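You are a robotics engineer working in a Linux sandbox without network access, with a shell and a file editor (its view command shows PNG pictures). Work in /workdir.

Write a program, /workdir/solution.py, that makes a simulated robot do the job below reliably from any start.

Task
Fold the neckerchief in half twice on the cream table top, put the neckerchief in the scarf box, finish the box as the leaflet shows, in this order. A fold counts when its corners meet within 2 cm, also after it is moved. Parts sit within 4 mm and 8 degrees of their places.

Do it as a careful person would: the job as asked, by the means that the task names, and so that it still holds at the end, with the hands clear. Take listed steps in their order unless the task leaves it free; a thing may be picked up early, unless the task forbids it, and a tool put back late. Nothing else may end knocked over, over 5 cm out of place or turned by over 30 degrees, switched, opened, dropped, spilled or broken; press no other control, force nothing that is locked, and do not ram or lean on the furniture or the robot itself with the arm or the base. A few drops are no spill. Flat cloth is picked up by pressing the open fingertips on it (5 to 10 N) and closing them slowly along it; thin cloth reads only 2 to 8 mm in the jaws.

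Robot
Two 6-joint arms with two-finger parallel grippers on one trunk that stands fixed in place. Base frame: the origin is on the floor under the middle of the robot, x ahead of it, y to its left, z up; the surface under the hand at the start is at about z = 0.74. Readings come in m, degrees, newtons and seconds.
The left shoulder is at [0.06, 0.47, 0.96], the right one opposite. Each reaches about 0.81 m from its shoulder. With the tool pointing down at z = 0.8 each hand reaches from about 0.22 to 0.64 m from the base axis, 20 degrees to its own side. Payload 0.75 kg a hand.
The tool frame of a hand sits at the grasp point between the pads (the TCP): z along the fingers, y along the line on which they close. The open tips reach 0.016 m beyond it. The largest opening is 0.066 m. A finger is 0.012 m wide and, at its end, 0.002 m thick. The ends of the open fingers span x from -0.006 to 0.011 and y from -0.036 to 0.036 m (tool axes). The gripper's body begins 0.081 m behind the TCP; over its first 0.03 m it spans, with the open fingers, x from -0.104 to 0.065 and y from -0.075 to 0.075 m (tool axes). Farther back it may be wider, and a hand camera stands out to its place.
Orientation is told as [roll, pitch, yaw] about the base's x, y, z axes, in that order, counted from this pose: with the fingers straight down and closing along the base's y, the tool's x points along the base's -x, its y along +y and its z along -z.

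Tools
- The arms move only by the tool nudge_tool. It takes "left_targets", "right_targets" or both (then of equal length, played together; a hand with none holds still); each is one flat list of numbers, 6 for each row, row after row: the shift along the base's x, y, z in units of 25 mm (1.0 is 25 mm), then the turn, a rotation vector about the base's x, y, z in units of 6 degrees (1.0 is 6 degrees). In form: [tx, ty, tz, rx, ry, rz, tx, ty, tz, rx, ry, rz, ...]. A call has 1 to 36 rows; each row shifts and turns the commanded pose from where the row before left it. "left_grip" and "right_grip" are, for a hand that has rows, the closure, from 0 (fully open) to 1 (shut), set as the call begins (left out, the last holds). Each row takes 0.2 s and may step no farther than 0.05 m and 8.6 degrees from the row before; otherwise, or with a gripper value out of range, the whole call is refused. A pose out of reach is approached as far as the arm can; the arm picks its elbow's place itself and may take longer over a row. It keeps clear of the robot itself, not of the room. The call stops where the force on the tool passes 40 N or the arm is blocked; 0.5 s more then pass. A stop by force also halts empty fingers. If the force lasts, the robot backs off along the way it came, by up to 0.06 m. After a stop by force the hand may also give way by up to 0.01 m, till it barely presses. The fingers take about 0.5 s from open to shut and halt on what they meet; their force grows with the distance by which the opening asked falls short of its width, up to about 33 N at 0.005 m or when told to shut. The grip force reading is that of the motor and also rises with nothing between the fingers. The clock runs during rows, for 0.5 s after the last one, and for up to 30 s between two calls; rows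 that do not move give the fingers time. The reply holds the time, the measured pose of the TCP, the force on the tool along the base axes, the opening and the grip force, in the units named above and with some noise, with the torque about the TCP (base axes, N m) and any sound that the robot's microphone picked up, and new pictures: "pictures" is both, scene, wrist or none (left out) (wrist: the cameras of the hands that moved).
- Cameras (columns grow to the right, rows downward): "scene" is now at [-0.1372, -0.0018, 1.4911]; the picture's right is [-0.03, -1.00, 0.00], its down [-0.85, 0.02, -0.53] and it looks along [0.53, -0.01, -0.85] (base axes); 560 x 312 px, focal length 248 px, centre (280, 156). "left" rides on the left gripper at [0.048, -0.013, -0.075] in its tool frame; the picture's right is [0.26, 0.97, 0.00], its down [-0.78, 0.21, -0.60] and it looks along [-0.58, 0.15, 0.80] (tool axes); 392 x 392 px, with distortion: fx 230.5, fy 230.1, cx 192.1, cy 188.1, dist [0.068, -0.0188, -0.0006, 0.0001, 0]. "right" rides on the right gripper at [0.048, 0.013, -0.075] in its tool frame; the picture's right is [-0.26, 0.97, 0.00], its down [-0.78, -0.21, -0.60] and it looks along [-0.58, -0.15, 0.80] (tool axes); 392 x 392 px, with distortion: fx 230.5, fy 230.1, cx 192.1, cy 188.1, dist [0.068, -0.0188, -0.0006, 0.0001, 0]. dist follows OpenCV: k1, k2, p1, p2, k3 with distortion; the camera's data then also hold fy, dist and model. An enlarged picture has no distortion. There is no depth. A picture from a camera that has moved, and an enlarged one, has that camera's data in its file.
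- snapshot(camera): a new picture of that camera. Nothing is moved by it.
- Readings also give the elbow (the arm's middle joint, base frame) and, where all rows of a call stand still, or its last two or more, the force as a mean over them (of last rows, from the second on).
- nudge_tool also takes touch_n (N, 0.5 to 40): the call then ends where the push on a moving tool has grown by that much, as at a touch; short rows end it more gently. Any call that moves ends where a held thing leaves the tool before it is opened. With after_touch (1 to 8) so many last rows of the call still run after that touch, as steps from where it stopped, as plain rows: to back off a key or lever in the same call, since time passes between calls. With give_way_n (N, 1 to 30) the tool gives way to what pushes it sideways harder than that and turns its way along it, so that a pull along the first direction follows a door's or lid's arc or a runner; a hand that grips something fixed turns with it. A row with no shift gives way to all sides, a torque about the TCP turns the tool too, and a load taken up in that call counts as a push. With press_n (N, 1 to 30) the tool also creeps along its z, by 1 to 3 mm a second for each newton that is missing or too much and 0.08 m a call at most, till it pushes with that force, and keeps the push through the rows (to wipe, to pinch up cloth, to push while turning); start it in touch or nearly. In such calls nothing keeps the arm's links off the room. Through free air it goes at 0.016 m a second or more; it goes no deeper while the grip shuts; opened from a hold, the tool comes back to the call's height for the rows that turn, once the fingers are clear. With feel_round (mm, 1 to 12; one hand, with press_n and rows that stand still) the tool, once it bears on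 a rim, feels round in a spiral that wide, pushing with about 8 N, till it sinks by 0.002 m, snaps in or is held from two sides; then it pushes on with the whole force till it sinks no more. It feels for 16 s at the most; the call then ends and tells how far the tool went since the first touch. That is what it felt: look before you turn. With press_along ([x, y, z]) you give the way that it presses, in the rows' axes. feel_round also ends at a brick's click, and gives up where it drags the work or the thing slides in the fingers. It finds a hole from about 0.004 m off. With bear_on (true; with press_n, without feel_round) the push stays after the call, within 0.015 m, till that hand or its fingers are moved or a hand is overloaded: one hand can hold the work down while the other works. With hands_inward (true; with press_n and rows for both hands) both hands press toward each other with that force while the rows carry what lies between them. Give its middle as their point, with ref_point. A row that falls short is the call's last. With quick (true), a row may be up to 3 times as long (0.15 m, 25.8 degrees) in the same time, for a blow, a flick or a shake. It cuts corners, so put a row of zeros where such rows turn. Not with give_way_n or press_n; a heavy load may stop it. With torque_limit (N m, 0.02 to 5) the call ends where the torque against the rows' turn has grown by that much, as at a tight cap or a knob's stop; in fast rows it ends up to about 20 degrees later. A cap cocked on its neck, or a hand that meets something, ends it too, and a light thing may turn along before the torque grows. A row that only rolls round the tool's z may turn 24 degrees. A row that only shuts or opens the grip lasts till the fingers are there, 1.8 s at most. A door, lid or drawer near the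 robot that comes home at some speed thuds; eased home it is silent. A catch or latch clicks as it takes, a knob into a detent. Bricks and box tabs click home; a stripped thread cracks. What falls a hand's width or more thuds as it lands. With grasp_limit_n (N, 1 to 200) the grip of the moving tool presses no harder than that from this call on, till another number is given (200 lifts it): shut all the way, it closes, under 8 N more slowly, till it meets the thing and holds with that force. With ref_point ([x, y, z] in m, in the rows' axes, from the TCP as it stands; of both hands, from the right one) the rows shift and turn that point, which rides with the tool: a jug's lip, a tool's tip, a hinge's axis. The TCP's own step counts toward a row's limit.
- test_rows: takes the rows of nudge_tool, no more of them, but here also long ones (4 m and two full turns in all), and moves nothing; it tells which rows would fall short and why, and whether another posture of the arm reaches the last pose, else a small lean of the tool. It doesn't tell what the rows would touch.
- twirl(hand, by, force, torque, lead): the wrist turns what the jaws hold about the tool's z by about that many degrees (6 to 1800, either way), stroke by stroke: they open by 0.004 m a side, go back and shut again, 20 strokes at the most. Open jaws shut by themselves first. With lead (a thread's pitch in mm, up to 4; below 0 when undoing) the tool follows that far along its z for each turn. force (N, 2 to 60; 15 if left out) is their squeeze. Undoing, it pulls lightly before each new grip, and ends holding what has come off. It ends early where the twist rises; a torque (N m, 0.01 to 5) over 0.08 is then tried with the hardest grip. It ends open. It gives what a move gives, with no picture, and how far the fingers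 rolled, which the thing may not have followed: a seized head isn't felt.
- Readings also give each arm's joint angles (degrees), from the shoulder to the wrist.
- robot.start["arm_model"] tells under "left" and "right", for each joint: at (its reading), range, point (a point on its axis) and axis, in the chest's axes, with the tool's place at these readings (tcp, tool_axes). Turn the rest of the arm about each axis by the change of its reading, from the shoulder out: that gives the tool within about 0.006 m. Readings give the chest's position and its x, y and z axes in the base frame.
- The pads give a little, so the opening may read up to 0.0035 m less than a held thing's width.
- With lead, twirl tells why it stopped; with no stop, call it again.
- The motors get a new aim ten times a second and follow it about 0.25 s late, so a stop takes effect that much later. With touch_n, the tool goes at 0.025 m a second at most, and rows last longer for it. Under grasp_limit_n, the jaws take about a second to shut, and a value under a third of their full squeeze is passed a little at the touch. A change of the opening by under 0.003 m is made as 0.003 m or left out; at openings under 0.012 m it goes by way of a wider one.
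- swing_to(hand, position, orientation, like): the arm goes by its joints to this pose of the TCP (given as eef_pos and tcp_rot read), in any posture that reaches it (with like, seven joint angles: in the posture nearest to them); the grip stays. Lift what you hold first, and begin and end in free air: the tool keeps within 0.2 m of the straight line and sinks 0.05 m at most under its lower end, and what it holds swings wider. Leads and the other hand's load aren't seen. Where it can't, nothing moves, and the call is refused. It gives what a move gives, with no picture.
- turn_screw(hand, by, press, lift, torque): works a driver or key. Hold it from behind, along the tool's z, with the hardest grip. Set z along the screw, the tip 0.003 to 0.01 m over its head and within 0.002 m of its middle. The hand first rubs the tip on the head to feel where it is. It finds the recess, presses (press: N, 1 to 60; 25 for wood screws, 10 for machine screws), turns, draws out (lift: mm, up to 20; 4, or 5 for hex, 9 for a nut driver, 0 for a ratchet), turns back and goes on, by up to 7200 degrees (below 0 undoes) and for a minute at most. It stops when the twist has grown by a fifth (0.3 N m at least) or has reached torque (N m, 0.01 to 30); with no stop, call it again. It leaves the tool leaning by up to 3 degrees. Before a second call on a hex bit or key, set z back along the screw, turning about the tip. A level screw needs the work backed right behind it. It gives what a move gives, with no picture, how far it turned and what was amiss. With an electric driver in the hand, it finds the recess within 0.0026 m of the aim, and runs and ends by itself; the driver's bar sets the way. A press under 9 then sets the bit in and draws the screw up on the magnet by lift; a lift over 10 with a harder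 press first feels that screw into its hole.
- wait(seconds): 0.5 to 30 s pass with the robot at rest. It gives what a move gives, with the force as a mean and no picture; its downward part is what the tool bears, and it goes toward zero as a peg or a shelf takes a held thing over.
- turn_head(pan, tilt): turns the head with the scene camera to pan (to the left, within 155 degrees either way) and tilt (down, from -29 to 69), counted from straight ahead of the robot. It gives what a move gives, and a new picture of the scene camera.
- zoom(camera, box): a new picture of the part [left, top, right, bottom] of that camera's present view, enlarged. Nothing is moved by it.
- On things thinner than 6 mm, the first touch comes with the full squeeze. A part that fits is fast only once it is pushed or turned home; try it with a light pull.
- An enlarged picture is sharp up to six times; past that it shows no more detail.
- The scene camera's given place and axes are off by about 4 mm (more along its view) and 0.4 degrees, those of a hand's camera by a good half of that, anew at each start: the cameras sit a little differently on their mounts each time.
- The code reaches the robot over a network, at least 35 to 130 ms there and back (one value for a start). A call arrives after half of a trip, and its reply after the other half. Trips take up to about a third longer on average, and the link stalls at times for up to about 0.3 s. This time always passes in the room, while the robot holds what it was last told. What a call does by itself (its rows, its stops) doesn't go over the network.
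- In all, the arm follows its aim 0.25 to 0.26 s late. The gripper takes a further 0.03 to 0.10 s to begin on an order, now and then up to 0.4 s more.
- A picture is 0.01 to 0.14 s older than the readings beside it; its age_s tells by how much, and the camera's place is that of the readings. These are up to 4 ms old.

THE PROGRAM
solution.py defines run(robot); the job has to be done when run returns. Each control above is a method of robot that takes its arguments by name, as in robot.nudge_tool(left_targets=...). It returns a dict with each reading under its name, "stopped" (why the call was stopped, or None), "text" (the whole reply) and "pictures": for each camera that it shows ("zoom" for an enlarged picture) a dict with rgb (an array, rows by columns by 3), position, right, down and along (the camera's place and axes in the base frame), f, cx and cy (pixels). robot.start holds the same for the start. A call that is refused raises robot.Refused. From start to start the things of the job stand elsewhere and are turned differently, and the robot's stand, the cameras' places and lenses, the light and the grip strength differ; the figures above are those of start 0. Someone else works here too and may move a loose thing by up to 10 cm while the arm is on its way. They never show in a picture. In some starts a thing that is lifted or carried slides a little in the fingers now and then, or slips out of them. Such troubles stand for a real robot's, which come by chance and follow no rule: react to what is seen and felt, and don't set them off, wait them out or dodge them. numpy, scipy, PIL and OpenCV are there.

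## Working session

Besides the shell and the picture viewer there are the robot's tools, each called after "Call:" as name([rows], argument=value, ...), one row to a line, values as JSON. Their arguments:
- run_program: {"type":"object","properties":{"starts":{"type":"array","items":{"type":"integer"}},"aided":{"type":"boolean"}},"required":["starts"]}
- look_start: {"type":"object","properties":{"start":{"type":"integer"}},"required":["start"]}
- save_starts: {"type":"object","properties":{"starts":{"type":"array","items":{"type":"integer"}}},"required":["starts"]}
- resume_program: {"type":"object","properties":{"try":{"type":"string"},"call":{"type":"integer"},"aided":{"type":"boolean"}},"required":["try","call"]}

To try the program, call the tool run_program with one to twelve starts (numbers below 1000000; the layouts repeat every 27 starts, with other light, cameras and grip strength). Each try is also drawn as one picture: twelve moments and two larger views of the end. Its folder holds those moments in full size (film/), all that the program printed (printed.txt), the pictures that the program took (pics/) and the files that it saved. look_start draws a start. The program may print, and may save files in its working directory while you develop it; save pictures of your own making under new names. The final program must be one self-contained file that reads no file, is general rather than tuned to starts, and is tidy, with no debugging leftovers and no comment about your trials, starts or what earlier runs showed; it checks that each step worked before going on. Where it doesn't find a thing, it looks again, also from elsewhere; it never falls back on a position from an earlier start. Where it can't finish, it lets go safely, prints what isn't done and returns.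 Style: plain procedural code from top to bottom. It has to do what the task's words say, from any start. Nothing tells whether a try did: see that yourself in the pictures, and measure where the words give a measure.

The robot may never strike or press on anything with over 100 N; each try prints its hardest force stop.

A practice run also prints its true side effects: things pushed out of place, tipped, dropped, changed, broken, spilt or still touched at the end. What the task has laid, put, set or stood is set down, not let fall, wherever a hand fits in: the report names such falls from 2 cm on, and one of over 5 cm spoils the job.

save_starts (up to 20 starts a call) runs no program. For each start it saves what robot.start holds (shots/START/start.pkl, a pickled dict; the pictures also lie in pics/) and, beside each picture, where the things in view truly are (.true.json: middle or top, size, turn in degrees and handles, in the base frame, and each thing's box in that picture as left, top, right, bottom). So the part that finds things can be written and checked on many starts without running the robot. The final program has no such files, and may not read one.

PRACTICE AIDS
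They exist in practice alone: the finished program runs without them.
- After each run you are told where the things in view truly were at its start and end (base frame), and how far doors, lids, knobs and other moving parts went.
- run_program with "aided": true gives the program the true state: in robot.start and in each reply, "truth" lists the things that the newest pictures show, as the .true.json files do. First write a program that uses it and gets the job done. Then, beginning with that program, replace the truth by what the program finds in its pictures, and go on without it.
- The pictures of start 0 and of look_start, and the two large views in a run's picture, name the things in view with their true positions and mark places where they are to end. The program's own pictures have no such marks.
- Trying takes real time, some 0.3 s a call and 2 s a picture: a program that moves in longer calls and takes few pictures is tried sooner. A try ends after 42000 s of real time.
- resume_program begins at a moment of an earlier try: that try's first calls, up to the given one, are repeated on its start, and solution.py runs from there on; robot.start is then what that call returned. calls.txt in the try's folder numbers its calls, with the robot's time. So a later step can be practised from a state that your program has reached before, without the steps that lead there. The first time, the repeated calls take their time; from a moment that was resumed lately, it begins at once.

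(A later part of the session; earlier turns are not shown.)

```bash
cd /workdir && cat dev/p4_gifts.py dev/p5_lid.py
```

```text
# ---------------------------------------------------------------- room for the hands

PLATE = [-0.325, 0.0, 0.0, 0.5, 1.0, 0.11]  # blocks: x, y, yaw, half length, half width, height


def carton_blocks(name):
    length, width, _ = SHAPES[name][0]
    if name == "box":
        return np.array([[*W["box"], length, width, BOX_HIGH]])
    return np.array([[*W["lid"], length, width, LID_HIGH], [*W["lid"], 0.04, 0.07, 0.052]])


def box_parts():
    """The box's four walls and the insert with the pockets."""
    length, width, _ = SHAPES["box"][0]
    parts = [(x, 0, 0.002, width, BOX_HIGH) for x in (-length, length)] + [(0, y, length, 0.002, BOX_HIGH) for y in (-width, width)]
    parts += [(POCKET_ROW, 0, 0.029, width, POCKET_TOP - 0.003)]
    return np.array([[*apply(flat_frame(W["box"]), [x, y, 0])[:2], W["box"][2], *rest] for x, y, *rest in parts])


def blocks_but(*skipped):
    """All that stands in the way, but for the named things."""
    blocks = [[PLATE]] + [carton_blocks(name) for name in SHAPES if name not in skipped]
    blocks += [[[*xy, 0, 0.017, 0.017, 0.035]] for name, xy in W["gifts"].items() if name not in skipped]
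    blocks += [[[*xy, 0, 0.01, 0.01, W["cloth high"]]] for xy in W["cloth"] if "cloth" not in skipped]
    return np.vstack(blocks)


def clearance(points, blocks):
    """The least distance from the points to the blocks; below zero inside one."""
    d = np.asarray(points)[:, None] - np.c_[blocks[:, :2], W["table"] + blocks[:, 5]]
    c, s = heading(blocks[:, 2])
    out = np.stack([abs(d[..., 0] * c + d[..., 1] * s) - blocks[:, 3],
                    abs(d[..., 1] * c - d[..., 0] * s) - blocks[:, 4], d[..., 2]], -1)
    return float((np.linalg.norm(np.maximum(out, 0), axis=-1) + np.minimum(out.max(-1), 0)).min())


def gripper_points(T, width):
    fingers = [[x, side * (width / 2 + 0.002 + 0.3 * back), TIP - back] for back in (0, 0.012, 0.025, 0.045, 0.07)
               for side in (-1, 1) for x in (-0.006 - 0.1 * back, 0.008 + 0.1 * back)]
    body = [[x, y, -0.081] for x, y in ((0.02, -0.075), (0.02, 0.075), (-0.02, -0.075), (-0.02, 0.075),
                                        (0.06, -0.02), (0.06, 0.02), (0.03, 0.0))]
    return apply(T, fingers + body + [[-0.104, -0.03, -0.105], [-0.104, 0.03, -0.105]])


def touch_down(hand, force=3.0, **options):
    return still([hand], 4, press_n=force, press_along=[0, 0, -1], **options)


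def lift(hands, by, **options):
    return glide({hand: [shifted(pose(hand), UP * by)] for hand in hands}, step=0.015, **options)


def back_off(hand, by):
    """Draws the fingers back along their own line."""
    glide({hand: [shifted(pose(hand), -by * pose(hand)[:3, 2])]}, step=0.015)


def sink(hand, goal, stalls):
    """Lowers the hand in short steps straight over its goal, till it is there or has stalled so many times in a row.

    Steps that never go back up keep the joints' friction, and with it the hand's place, steady.
    """
    lags = []
    for _ in range(45):
        if pose(hand)[2, 3] < goal[2, 3] or len(lags) == stalls:
            break
        aim = between(pose(hand), goal, 0.6)
        aim[2, 3] = pose(hand)[2, 3] - 0.003
        glide({hand: [aim]}, rest=1)
        lag = pose(hand)[2, 3] - aim[2, 3]
        lags = lags + [lag] if lag > 0.0017 else []
        note("  sink", (pose(hand) - goal)[:3, 3] * 1000, W["reply"][hand + "_ft_force"])
    if lags:
        nudge({hand: [[0, 0, sum(lags), 0, 0, 0]]})


def release(hand, by=0.016):
    still([hand], 3, {hand: min(opening(hand) + by, JAWS)})
    back_off(hand, 0.06)


def set_down(hand, goal):
    """Lowers what the hand holds till it stands, with the tool at about this pose, and lets go."""
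    for room in (0.02, 0.012, 0.005):
        if pose(hand)[2, 3] > goal[2, 3] + room + 0.002:
            glide({hand: [shifted(goal, UP * room)]}, step=0.008, rest=1)
    sink(hand, shifted(goal, -0.006 * UP), 2)
    note("set down", (pose(hand) - goal)[:3, 3] * 1000)
    release(hand)


def unload():
    """Sets down, straight under the hands, a gift or the lid that they still hold."""
    for hand in HANDS:
        if opening(hand) > 0.015 and W["reply"][hand + "_gripper_force"] > 5:
            sink(hand, shifted(pose(hand), UP * (W["table"] + 0.008 - tips(hand)[2])), 3)
            release(hand)


def over_all(hand, goal, **options):
    """Takes the empty hand to a pose by a way that passes over everything on the table."""
    for T in (pose(hand), goal):
        short = W["table"] + 0.11 - apply(T, [0, 0, TIP])[2]
        high = shifted(T, UP * short)
        if short > 0.01 and reaches(hand, high):
            swing({hand: high}, step=0.035)
    swing({hand: goal}, step=0.03, **options)


# ---------------------------------------------------------------- the gifts

GIFT_SQUEEZE = 15


def grip_pose(gift, grip):
    """The tool's pose on a gift; grip: the yaw from the gift's own, the lean, and the height over the gift's foot."""
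    yaw, lean, height = grip
    point = apply(flat_frame(gift["place"], gift["height"]), [0.003 * gift["lying"], 0, height + 0.00014 * abs(lean)])
    return tool_pose(point, gift["place"][2] + yaw, lean, depth=TIP - 0.003)


def grip_width(gift, grip):
    return gift["size"][0 if round(grip[0] / 90) % 2 else 1]


def pose_cost(hand, T, width, blocks, room):
    """How awkward a pose over the table is; None if the hand cannot take it and come to it along its fingers."""
    q, points = solve_arm(hand, T), gripper_points(T, width)
    if q is None or points[:, 2].min() < W["table"] or not reaches(hand, shifted(T, -0.06 * T[:3, 2])) or not reaches(hand, shifted(T, UP * 0.04)):
        return None
    return 0.4 * abs(q[5]) + 300 * max(room - clearance(points, blocks), 0)


def plan_grip(hand, gift, turns, leans, heights):
    """The best grip among these turns, leans and heights, with its cost; the grip is None if there is none."""
    place, best = gift["place"], (None, np.inf)
    blocks = np.vstack([blocks_but(gift["name"], "box", *["cloth"] * (gift["height"] > 0)), box_parts()])
    for yaw in turns:
        for height in heights:
            for lean in leans:
                grip = yaw, lean if abs(wrap(place[2] + yaw - outward(hand, place))) < 90 else -lean, height
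                cost = pose_cost(hand, grip_pose(gift, grip), grip_width(gift, grip) + 0.02, blocks, 0.006)
                if cost is not None:
                    best = min(best, (grip, cost + lean / 20 + abs(wrap(yaw, 90)) / 10 + 20 * (height - heights[0])), key=lambda choice: choice[1])
                    break
    return best


def any_grip(hand, gift):
    return plan_grip(hand, gift, range(0, 360, 15), range(0, 61, 6), (0.01, 0.017) if gift["height"] else (0.01,))


def holds(hand, width):
    return width - 0.005 < opening(hand) < width + 0.003


def take_gift(hand, gift, grip):
    """Looks at the gift from close by and grips it. Gives the gift's frame in the tool's, or None."""
    size, place, width = gift["size"], gift["place"], grip_width(gift, grip)
    T = grip_pose(gift, grip)
    over_all(hand, shifted(T, -0.06 * T[:3, 2]), grips={hand: JAWS}, rest=2, pictures="wrist")
    view = hand_view(hand)
    fits = [fit_gift(view, size, place[:2], pixels, gift["height"]) for _, xy, pixels in gift_patches(view, gift["name"])[:3]
            if dist(xy, place[:2]) < 0.02 + 2 * gift["height"]]
    seen, miss = min(fits, key=lambda fit: fit[1], default=(place, np.inf))
    turned = wrap(seen[2] - place[2], 90 if abs(size[0] - size[1]) < 0.002 else 180)
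    note("close", gift["name"], (seen - place) * [1000, 1000, 0], turned, miss)
    if miss > (2.5 if gift["height"] else 1.4):
        return None
    place = np.r_[seen[:2], place[2] + turned]
    if abs(turned) > 20 or dist(place[:2], gift["place"][:2]) > 0.015:
        W["seen close"] = {**gift, "place": place}
        return None
    T = grip_pose({**gift, "place": place}, grip)
    near = shifted(T, -0.03 * T[:3, 2])
    glide({hand: [near]}, step=0.015, rest=1, grips={hand: width + 0.02 + 0.0004 * abs(wrap(grip[0], 90))})
    settle({hand: near})
    glide({hand: [T]}, step=0.01, rest=1)
    if gap(pose(hand), T)[0] < 0.009:
        settle({hand: T}, 0.0015)
    note("at grip", (pose(hand) - T)[:3, 3] * 1000)
    still([hand], 5, {hand: 0}, grasp_limit_n=GIFT_SQUEEZE)
    note("gripped", opening(hand), W["reply"][hand + "_gripper_force"], (pose(hand) - T)[:3, 3] * 1000)
    if opening(hand) < min(size) - 0.006:
        release(hand, width + 0.02)
        return None
    if holds(hand, width):                  # the jaws have turned it square to themselves, and centred it
        place[2] += wrap(grip[0], 90)
    held = np.linalg.inv(pose(hand)) @ flat_frame(place, gift["height"])
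    held[1, 3] = 0.0
    return held


def low_path(hand, gift, held, now, goal):
    """Poses that carry a gift level from the frame `now` to just over its goal (x, y, yaw), no higher than need be."""
    size, blocks = gift["size"], blocks_but(gift["name"])
    start = np.r_[now[:2, 3], bearing(now[:, 0])]
    roll = [wrap(bearing(np.cross((flat_frame(place) @ np.linalg.inv(held))[:3, 1], UP)) - outward(hand, place))
            for place in (start, goal)]
    spin = roll[1] - roll[0] + outward(hand, goal) - outward(hand, start)
    count = int(max(dist(start[:2], goal[:2]) / 0.02, abs(spin) / 7)) + 2
    places = np.linspace(start, [goal[0], goal[1], start[2] + spin], count)
    heights = []
    for place in places:
        points = np.vstack([apply(flat_frame(place), block(*size[:2], 0, 0.01)),
                            gripper_points(flat_frame(place) @ np.linalg.inv(held), size[0])])
        height = 0.014
        while height < 0.12 and clearance(points + UP * height, blocks) < 0.014:
            height += 0.005
        heights.append(height)
    heights = [max(height - 0.012 * max(abs(i - k) - 1, 0) for k, height in enumerate(heights)) for i in range(count)]
    return [flat_frame(place, height) @ np.linalg.inv(held) for place, height in zip(places, heights)]


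def carry_gift(hand, gift, held, goal):
    """Carries the gift to just over its goal; False if it has left the fingers."""
    path = low_path(hand, gift, held, pose(hand) @ held, goal)
    for poses in (path[:1], path[1:]):
        glide({hand: poses}, step=0.021, rest=1)
        if opening(hand) < min(gift["size"]) - 0.006:
            return False
        settle({hand: poses[-1]}, 0.005, 1)
    if gap(pose(hand), path[-1])[0] > 0.02:
        raise Trouble(f"the way of the {gift['name']} is blocked")
    return True


def righting(T, gift, spin):
    """Poses from the grip T on that lift a lying gift, turn its top up and hold it where it then stands."""
    middle, across = above(gift["place"], gift["size"][2] / 2), np.append(heading(gift["place"][2] + 90), 0)
    steps = [(0, 0.034), *((t, 0.034) for t in np.linspace(0.2, 1, 5)), (1, gift["size"][0] / 2)]
    return [frame(above(middle, height), turn(UP * np.radians(spin * t)) @ turn(-across * np.pi / 2 * t)) @ shifted(T, -middle)
            for t, height in steps]


def plan_righting(gift):
    """(hand, grip, spin) by which a lying gift can be stood on its foot where it is; None if there is none."""
    blocks = blocks_but(gift["name"])
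    for spin in (0, 35, -35, 70, -70):
        for hand in HANDS[::-1]:
            for grip in ((0, -39, 0.009), (180, 51, 0.009), (0, -33, 0.009), (180, 57, 0.009)):
                T = grip_pose(gift, grip)
                path = [shifted(T, -0.06 * T[:3, 2]), T, *righting(T, gift, spin)]
                path.append(shifted(path[-1], -0.06 * path[-1][:3, 2]))
                if reaches(hand, *path) and min(clearance(gripper_points(T, gift["size"][1] + 0.02), blocks) for T in path) > 0.015:
                    return hand, grip, spin
    return None


def stand_up(gift, hand, grip, spin):
    held = take_gift(hand, gift, grip)
    if held is not None:
        T = pose(hand) @ held
        *path, goal = righting(pose(hand), {**gift, "place": np.r_[T[:2, 3], bearing(T[:, 0])]}, spin)
        glide({hand: path}, step=0.012, rest=1)
        if opening(hand) > min(gift["size"]) - 0.006:
            set_down(hand, goal)


def free_spot(hand, gift, grip, price, suits):
    """The place on bare table, clear of all else, to which the hand can carry the gift at the lowest price(xy)."""
    blocks, y = blocks_but(gift["name"]), table_middle()
    spots = [(price(xy), xy) for xy in np.mgrid[0.26 + ahead():0.63:0.02, y - 0.6:y + 0.61:0.02].reshape(2, -1).T
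             if 0.24 < dist(xy, shoulder(hand)[:2]) < 0.68]
    spots = [(cost + 60 * max(0.06 - room, 0), xy) for cost, xy in spots if cost < np.inf
             for room in [clearance([above(xy, 0.0)], blocks)] if room > 0.035]
    now = flat_frame(gift["place"] + [0, 0, wrap(grip[0], 90)], gift["height"])
    held = np.linalg.inv(grip_pose(gift, grip)) @ now
    choices = []
    for cost, xy in sorted(spots, key=lambda spot: spot[0])[:40]:
        for yaw in range(0, 360, 45):
            awkward = pose_cost(hand, flat_frame([*xy, yaw]) @ np.linalg.inv(held), max(gift["size"]) + 0.016, blocks, 0.015)
            if awkward is not None:
                choices.append((cost + awkward, (*xy, yaw)))
    for _, goal in sorted(choices)[:120]:
        if suits({**gift, "place": np.array(goal), "height": 0.0}) and reaches(hand, *low_path(hand, gift, held, now, goal), margin=1.0):
            return np.array(goal)
    return None


def move_gift(hand, gift, price, suits=bool):
    """Moves a gift to a free spot of the table; False if there is no way to."""
    grip = any_grip(hand, gift)[0]
    goal = None if grip is None else free_spot(hand, gift, grip, price, suits)
    note("move", hand, gift["name"], gift["place"], grip, goal)
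    if goal is None:
        return False
    held = take_gift(hand, gift, grip)
    if held is not None and carry_gift(hand, gift, held, goal):
        set_down(hand, flat_frame(goal) @ np.linalg.inv(held))
    return True


def locate_gift(name):
    """A gift that the last survey has found, from closer by; None if it is not there."""
    xy, close = W["gifts"].get(name), W.pop("seen close", None)
    if xy is not None and close is not None and close["name"] == name and dist(close["place"][:2], xy) < 0.025:
        return close
    return None if xy is None else gift_in(look_at([above(xy, 0.015)], 0.04), name, xy, 0.035)


def search_gift(name):
    """Looks with the hands' cameras for a gift that the head camera does not show."""
    for hand, xy in (("right", W["box"][:2] + [0.12, 0.0]), ("right", W["box"][:2] + [-0.05, 0.1]), ("left", W["lid"][:2] + [0.1, 0.0]),
                     ("left", (0.45, cloth_middle()))):
        poses = (aimed_pose(hand, above(xy, 0.0), outward(hand, xy), lean, 0.34) for lean in (15, 30, 0, 45))
        T = next((T for T in poses if reaches(hand, T)), None)
        if T is not None:
            swing({hand: T}, rest=2, pictures="wrist", grips={hand: JAWS})
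            gift = gift_in(hand_view(hand), name, xy, 0.3)
< truncated lines 314-320 >
...y, margin=0.0):
    """Whether the cloth passes here as it is spread, folded and drawn into the box."""
    x, y = xy[0] - margin, xy[1]
    return (x < 0.74 and abs(y - cloth_middle()) < 0.29 + margin) or (x < W["box"][0] + 0.25 and W["box"][1] - 0.05 - margin < y < cloth_middle())


def clear_the_table():
    """Moves the gifts that stand where the cloth is to be spread to one side."""
    stays = []
    for attempt in range(14):
        survey()
        inside = [name for name, xy in W["gifts"].items() if in_cloth_zone(xy) and stays.count(name) < 2]
        if not inside:
            return
        name = min(inside, key=lambda name: (stays.count(name), W["gifts"][name][0]))
        gift = locate_gift(name)
        hands = [] if gift is None else sorted(HANDS, key=lambda hand: any_grip(hand, gift)[1] + 1.5 * (hand == "left"))
        if not any(move_gift(hand, gift, lambda xy: np.inf if in_cloth_zone(xy, 0.03) else
                             3 * dist(xy, gift["place"][:2]) + 20 * max(dist(xy, shoulder(hand)[:2]) - 0.53, 0)) for hand in hands):
            stays.append(name)


def pocket_place(name):
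    return np.r_[apply(flat_frame(W["box"]), [POCKET_ROW, GIFTS[name][3], 0])[:2], W["box"][2] + 90]


def push_home(hand, held, goal, rim, home):
    """Sets what the hand holds over its seat, whose rim and floor are at these heights, and pushes it in."""
    def height():
        return (pose(hand) @ held)[2, 3] - W["table"]

    def seat(height):
        return flat_frame(goal, height) @ np.linalg.inv(held)

    def off(tag):  # DEV
        T = np.linalg.inv(flat_frame(goal)) @ pose(hand) @ held  # DEV
        note(tag, T[:3, 3] * 1000, np.degrees(turn_of(T[:3, :3])), W["reply"][hand + "_ft_force"], opening(hand))  # DEV
    for room in (0.022, 0.015, 0.009):
        glide({hand: [seat(min(rim + room, height() - 0.002))]}, step=0.008, rest=1)
    off("over")
    sink(hand, seat(home - 0.003), 3)
    off("sunk")
    if abs(height() - rim) < 0.003:
        still([hand], 5, press_n=8, feel_round=4)
        off("felt")
        sink(hand, seat(home - 0.003), 3)
        off("sunk")
    return height() < home + 0.006


def seat_gift(gift, grip):
    """Takes the gift with upright fingers and pushes it into its pocket; puts it back if it won't go in."""
    hand, name = "right", gift["name"]
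    held = take_gift(hand, gift, grip)
    if held is not None and not holds(hand, grip_width(gift, grip)):
        release(hand)
    elif held is not None:
        goal = np.r_[pocket_place(name)[:2], W["box"][2] + (90 if name == "scent bottle" else 0) - grip[0]]
        if carry_gift(hand, gift, held, goal) and push_home(hand, held, goal, POCKET_TOP, POCKET_FLOOR):
            release(hand, 0.008)
        elif opening(hand) > min(gift["size"]) - 0.006 and carry_gift(hand, gift, held, gift["place"]):
            set_down(hand, flat_frame(gift["place"]) @ np.linalg.inv(held))


def press_down(name):
    """Pushes with shut fingertips on a gift that stands too high in its pocket."""
    top = GIFTS[name][0][2] + POCKET_FLOOR + 0.009 * (name == "scent bottle")
    goal = tool_pose(above(pocket_place(name), top), W["box"][2])
    over_all("right", shifted(goal, UP * 0.05), grips={"right": 0.004})
    for room in (0.033, 0.024, 0.016):
        glide({"right": [shifted(goal, UP * room)]}, step=0.01, rest=1)
    sink("right", shifted(goal, -0.003 * UP), 3)
    note("pressed down", name, (pose("right") - goal)[:3, 3] * 1000)
    back_off("right", 0.06)


def off_seat(view, name):
    """How far from down in its pocket the head camera shows a gift; one that stands too high seems to lie farther off."""
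    length, width, high = GIFTS[name][0]
    pocket, sunk, least = pocket_place(name), POCKET_TOP - 0.002, np.inf
    for _, xy, pixels in gift_patches(view, name)[:2]:
        if dist(xy, pocket[:2]) < 0.04:
            place, miss = fit_gift(view, (length, width, high + POCKET_FLOOR - sunk), xy, pixels, sunk)
            note("seated?", name, (place - pocket) * [1000, 1000, 1], miss)
            least = min(least, dist(place[:2], pocket[:2]) + 0.003 * (miss > 1.3))
    return least


def forward_gift(name):
    """Takes a gift one step nearer to its pocket: onto its foot, to where the right hand reaches it upright, or in."""
    def near(x, y, weight):
        return lambda xy: weight * dist(xy, (x + ahead(), y))
    survey()
    gift = locate_gift(name) or search_gift(name)
    if gift is None:
        return
    if gift["height"] == 0 and gift["lying"]:
        way = plan_righting(gift)
        note("righting", name, way)
        if way is not None:
            return stand_up(gift, *way)
    elif gift["height"] == 0:
        turns = (0, 90, 180, 270) if gift["size"][0] == gift["size"][1] else (0, 180) if name == "scent bottle" else (90, 270)
        grip, cost = plan_grip("right", gift, turns, [0], [0.017])
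        note("pack", name, gift["place"], grip, cost)
        if cost < 2.0:
            return seat_gift(gift, grip)
    costs = {hand: any_grip(hand, gift)[1] for hand in HANDS}
    for hand in HANDS[::-1] if costs["right"] < max(3.0, costs["left"]) else HANDS:
        if gift["lying"] and move_gift(hand, gift, near(0.36, W["box"][1] + 0.3, 5), plan_righting):
            return
        if move_gift(hand, gift, near(0.42, W["box"][1] + 0.22, 5) if hand == "right" else near(0.33, -0.02, 15)):
            return


def pack_gifts():
    """Puts the gifts into their pockets in the leaflet's order, till all of them are seen there."""
    steps = {name: [] for name in GIFTS}
    for attempt in range(60):
        try:
            park(*HANDS)
            box = locate_carton("box")[0]
            W["box"] = W["box"] if box is None else box
            view = look_at([above(pocket_place(name), 0.025) for name in GIFTS], 0.035)
            offs = {name: off_seat(view, name) for name in GIFTS}
            loose = [name for name in GIFTS if offs[name] > 0.003]
            name = next((name for name in loose if len(steps[name]) < 11), None)
            if name is None:
                break
            wedged = offs[name] < 0.012 and steps[name][-2:] != [press_down] * 2
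            steps[name].append(press_down if wedged else forward_gift)
            note("GIFT", name, steps[name][-1].__name__)
            steps[name][-1](name)
        except (Trouble, W["robot"].Refused) as trouble:
            note("TROUBLE", trouble, where())
            unload()
    if loose:
        raise Trouble("not in its pocket: " + ", ".join(loose))


# ---------------------------------------------------------------- the lid

RIBBON, KNOT = 0.025, 0.027                 # widths; the knot's is along the lid's long side
LID_HOME = BOX_HIGH + 0.002 - LID_HIGH      # height of the lid's rim when it sits on the box


def lid_marks(eye):
    """Points on the edges of the lid's navy fields that show well from `eye`, and points just inside these."""
    length, width, _ = SHAPES["lid"][0]
    marks = [(x, RIBBON / 2, 0, 1) for x in np.arange(0.03, length - 0.01, 0.008)]
    marks += [(RIBBON / 2, y, 1, 0) for y in np.arange(0.08, width - 0.005, 0.006)]
    marks += [(x, width, 0, -1) for x in np.arange(0.025, length - 0.01, 0.012)]
    marks += [(length, y, -1, 0) for y in np.arange(0.025, width - 0.01, 0.012)]
    marks = np.vstack([np.array(marks) * [a, b, a, b] for a in (1, -1) for b in (1, -1)])
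    outer = (abs(marks[:, :2]) == [length, width]).any(1)
    marks = marks[~outer | (((eye[:2] - marks[:, :2]) * marks[:, 2:]).sum(1) > 0)]
    top = np.full(len(marks), LID_HIGH)
    return np.c_[marks[:, :2], top], np.c_[marks[:, :2] + 0.001 * marks[:, 2:], top]


def fit_lid(view, T, spread, reaches_px):
    """The lid's frame, from a guess T and the spread of its errors (turns, shifts); None if it isn't there."""
    red, blue, _ = colour(view)
    rgb = view["rgb"] / W[view["camera"]]["tint"]
    points, inner = lid_marks(apply(np.linalg.inv(T), view["T"][:3, 3]))
    x = np.zeros(6)
    for reach in reaches_px:
        pixels = project(view, apply(nudged(T, x), points))
        normal = project(view, apply(nudged(T, x), inner)) - pixels
        along = project(view, apply(nudged(T, x), points + np.cross(inner - points, UP))) - pixels
        along /= np.linalg.norm(along, axis=1, keepdims=True)
        normal -= along * (normal * along).sum(1, keepdims=True)
        normal /= np.linalg.norm(normal, axis=1, keepdims=True)
        steps = np.arange(-reach - 3, reach + 3.01, 0.5)
        lines = pixels[:, None] + normal[:, None] * steps[:, None]
        blueness, warmth, inside = sample(blue - red, lines), sample(rgb[..., 0] - 0.5 * rgb[..., 2], lines), in_picture(view, lines)
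        fits = (blueness[:, 12:] > 0.35) & (blueness[:, :-12] < 0.15) & (warmth[:, :-12] > 0.15) & inside[:, 12:] & inside[:, :-12]
        fall = (warmth[:, 5:-7] - warmth[:, 7:-5]) * fits
        found = np.flatnonzero(fall.max(1) > 0.02)
        if len(found) < 25:
            return None
        best = fall[found] * (fall[found] > 0.6 * fall[found].max(1, keepdims=True))
        best *= abs(np.arange(fall.shape[1]) - fall[found].argmax(1)[:, None]) < 5
        seen = pixels[found] + normal[found] * (best @ steps[6:-6] / best.sum(1))[:, None]

        def misses(x):
            return ((project(view, apply(nudged(T, x), points[found])) - seen) * normal[found]).sum(1)
        x = least_squares(lambda x: np.r_[misses(x), x / spread], x, loss="soft_l1", f_scale=reach / 6, x_scale=spread).x
    note("fit_lid", view["camera"], len(found), "%.2f" % np.median(abs(misses(x))), np.degrees(x[:3]), x[3:] * 1000)
    return nudged(T, x) if np.median(abs(misses(x))) < 0.7 else None


def over_box(xy):
    return clearance([above(xy, 0.0)], carton_blocks("box")) < 0.11


def locate_lid():
    """The lid's frame wherever it lies, on the table or on the box; None if it isn't seen."""
    place = find_carton("lid", look())
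    if place is None:
        return None
    view = look_at(carton_corners("lid", place), 0.05)
    if not over_box(place):
        return fit_lid(view, flat_frame(place), [1e-4, 1e-4, 0.1, 0.01, 0.01, 1e-4], (15, 8, 4, 3))
    middle = on_level(view, project(view, above(place, LID_HIGH)), LID_HIGH + LID_HOME)
    return fit_lid(view, flat_frame([*middle[:2], place[2]], LID_HOME), [0.1, 0.1, 0.1, 0.02, 0.02, 0.015], (20, 10, 5, 3))


def lid_in_hand(hand, held, spread=(0.05, 0.005, 0.03, 0.004, 0.004, 0.001)):
    """The lid's frame in the tool's, as the hand's camera shows it; None if it isn't where it should be."""
    view = hand_view(hand)
    dump("lid", (view, pose(hand) @ held))
    T = fit_lid(view, pose(hand) @ held, spread, (20, 10, 5, 3))
    return None if T is None else np.linalg.inv(pose(hand)) @ T


def knot_grips(hand, lid):
    """The tool's poses on the knot that the arm can take, best first."""
    poses = []
    for yaw in (90, -90):
        for lean in (0, 10, -10, 20, -20, 30, -30):
            T = lid @ tool_pose([0, 0, LID_HIGH + 0.005 + 0.00015 * abs(lean)], yaw, lean)
            if reaches(hand, T) and reaches(hand, shifted(T, UP * 0.07)):
                poses.append((abs(lean) / 10 + abs(solve_arm(hand, T)[5]), T))
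                break
    return [T for _, T in sorted(poses, key=lambda choice: choice[0])]


def take_lid(hand, lid, T):
    """Grips the lid by its knot. Gives the lid's frame in the tool's, or None."""
    grip = np.linalg.inv(lid) @ T
    over_all(hand, shifted(T, UP * 0.06), grips={hand: 0.05}, rest=2, pictures="wrist")
    seen = lid_in_hand(hand, np.linalg.inv(pose(hand)) @ lid, (0.003, 0.003, 0.02, 0.004, 0.004, 0.002))
    if seen is None or gap(pose(hand) @ seen, lid)[0] > 0.01:
        return None
    T = pose(hand) @ seen @ grip
    glide({hand: [shifted(T, UP * 0.025)]}, step=0.015, rest=1)
    settle({hand: shifted(T, UP * 0.025)})
    glide({hand: [T]}, step=0.008, rest=1)
    settle({hand: T}, 0.0015)
    still([hand], 5, {hand: 0}, grasp_limit_n=30)
    note("knot", opening(hand), W["reply"][hand + "_gripper_force"])
    if not holds(hand, KNOT):
        release(hand, 0.05 - min(opening(hand), 0.035))
        return None
    return np.linalg.inv(grip)


def carry_lid(hand, held, frames, step=0.02):
    """Takes the lid through these frames. Gives its frame in the tool's, seen anew, or None if it is gone."""
    glide({hand: [T @ np.linalg.inv(held) for T in frames]}, step=step, rest=2, pictures="wrist")
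    if not holds(hand, KNOT):
        return None
    seen = lid_in_hand(hand, held)
    return held if seen is None else seen


def lid_to_middle(hand, held):
    """Lays the lid, lengthwise like the box, on the middle of the table, where both hands reach it."""
    lid = pose(hand) @ held
    start = np.r_[lid[:2, 3], bearing(lid[:, 0])]
    goal = np.array([0.355, max(0.0, W["box"][1] + 0.29), 0.0])
    yaw = outward(hand, start) + wrap(bearing(np.cross(pose(hand)[:3, 1], UP)) - outward(hand, start))
    goal[2] = start[2] + (wrap(-start[2], 180) if hand == "right" else -90 - yaw if yaw < 45 else 90 - yaw)
    if hand == "right":
        frames = [flat_frame(place, max(lid[2, 3] - W["table"], BOX_HIGH) + 0.018) for place in (start, goal)]
    else:                                   # it turns where it is clear of the robot
        first, last = np.r_[0.41, start[1:]], np.array([0.41, (start[1] + goal[1]) / 2, goal[2]])
        frames = [flat_frame(place, 0.025) for place in (start, first, (first + last) / 2, last, goal)]
    held = carry_lid(hand, held, frames)
    if held is not None:
        set_down(hand, flat_frame(goal) @ np.linalg.inv(held))


def put_lid_on(held):
    hand = "right"
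    lid = pose(hand) @ held
    start = np.r_[lid[:2, 3], bearing(lid[:, 0])]
    goal = np.r_[W["box"][:2], start[2] + wrap(W["box"][2] - start[2], 180)]
    held = carry_lid(hand, held, [flat_frame(start, BOX_HIGH + 0.022), flat_frame(goal, BOX_HIGH + 0.018)])
    if held is None:
        return
    if push_home(hand, held, goal, BOX_HIGH, LID_HOME):
        release(hand)
    else:
        lid_to_middle(hand, held)


def close_box():
    for attempt in range(10):
        survey()
        lid = locate_lid()
        if lid is None:
            continue
        place = lid[:2, 3]
        note("lid", lid[:3, 3], np.degrees(lid[2, :2]))
        if over_box(place) and abs(lid[2, 3] - W["table"] - LID_HOME) < 0.007 and lid[2, 2] > np.cos(np.radians(1.6)):
            return
        hand = "right" if dist(place, shoulder("right")[:2]) < 0.62 and knot_grips("right", lid) else "left"
        if not knot_grips(hand, lid):
            raise Trouble("the lid cannot be reached")
        box = locate_carton("box")[0] if hand == "right" and not over_box(place) else None
        held = take_lid(hand, lid, knot_grips(hand, lid)[0])
        if held is not None and box is not None:
            W["box"] = box
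            put_lid_on(held)
        elif held is not None:
            lid_to_middle(hand, held)
    raise Trouble("the lid is not on the box")
```

```bash
cd /workdir; cat dev/x_util.py | head -40
```

```text
def zone(V, c=(.42, 0), b=.25): V.append(look_at([above(c, 0)], b))
def brief(tag,h,t0):
    r=W['reply']
    note(tag,'dt %.1f'%(r['time_s']-t0),'z %.4f'%tips(h)[2],'tilt %.1f %.1f'%tuple(np.degrees(pose(h)[2,[1,0]])),'fz',r[h+'_ft_force'][2],'w',r[h+'_grip_width'],'F',r[h+'_gripper_force'])
def crop(v): return {'rgb':cv2.resize(v['rgb'][10:290,56:336],(312,312))}
def guarded(f):
    def run(robot):
        V=[]; begin(robot)
        try: f(V)
        except Exception as e:
            import traceback; note('EXC',' | '.join(l.strip() for l in traceback.format_exc().split('\n') if '~' not in l and '^' not in l)[-420:])
        dump('x',V)
    return run
```

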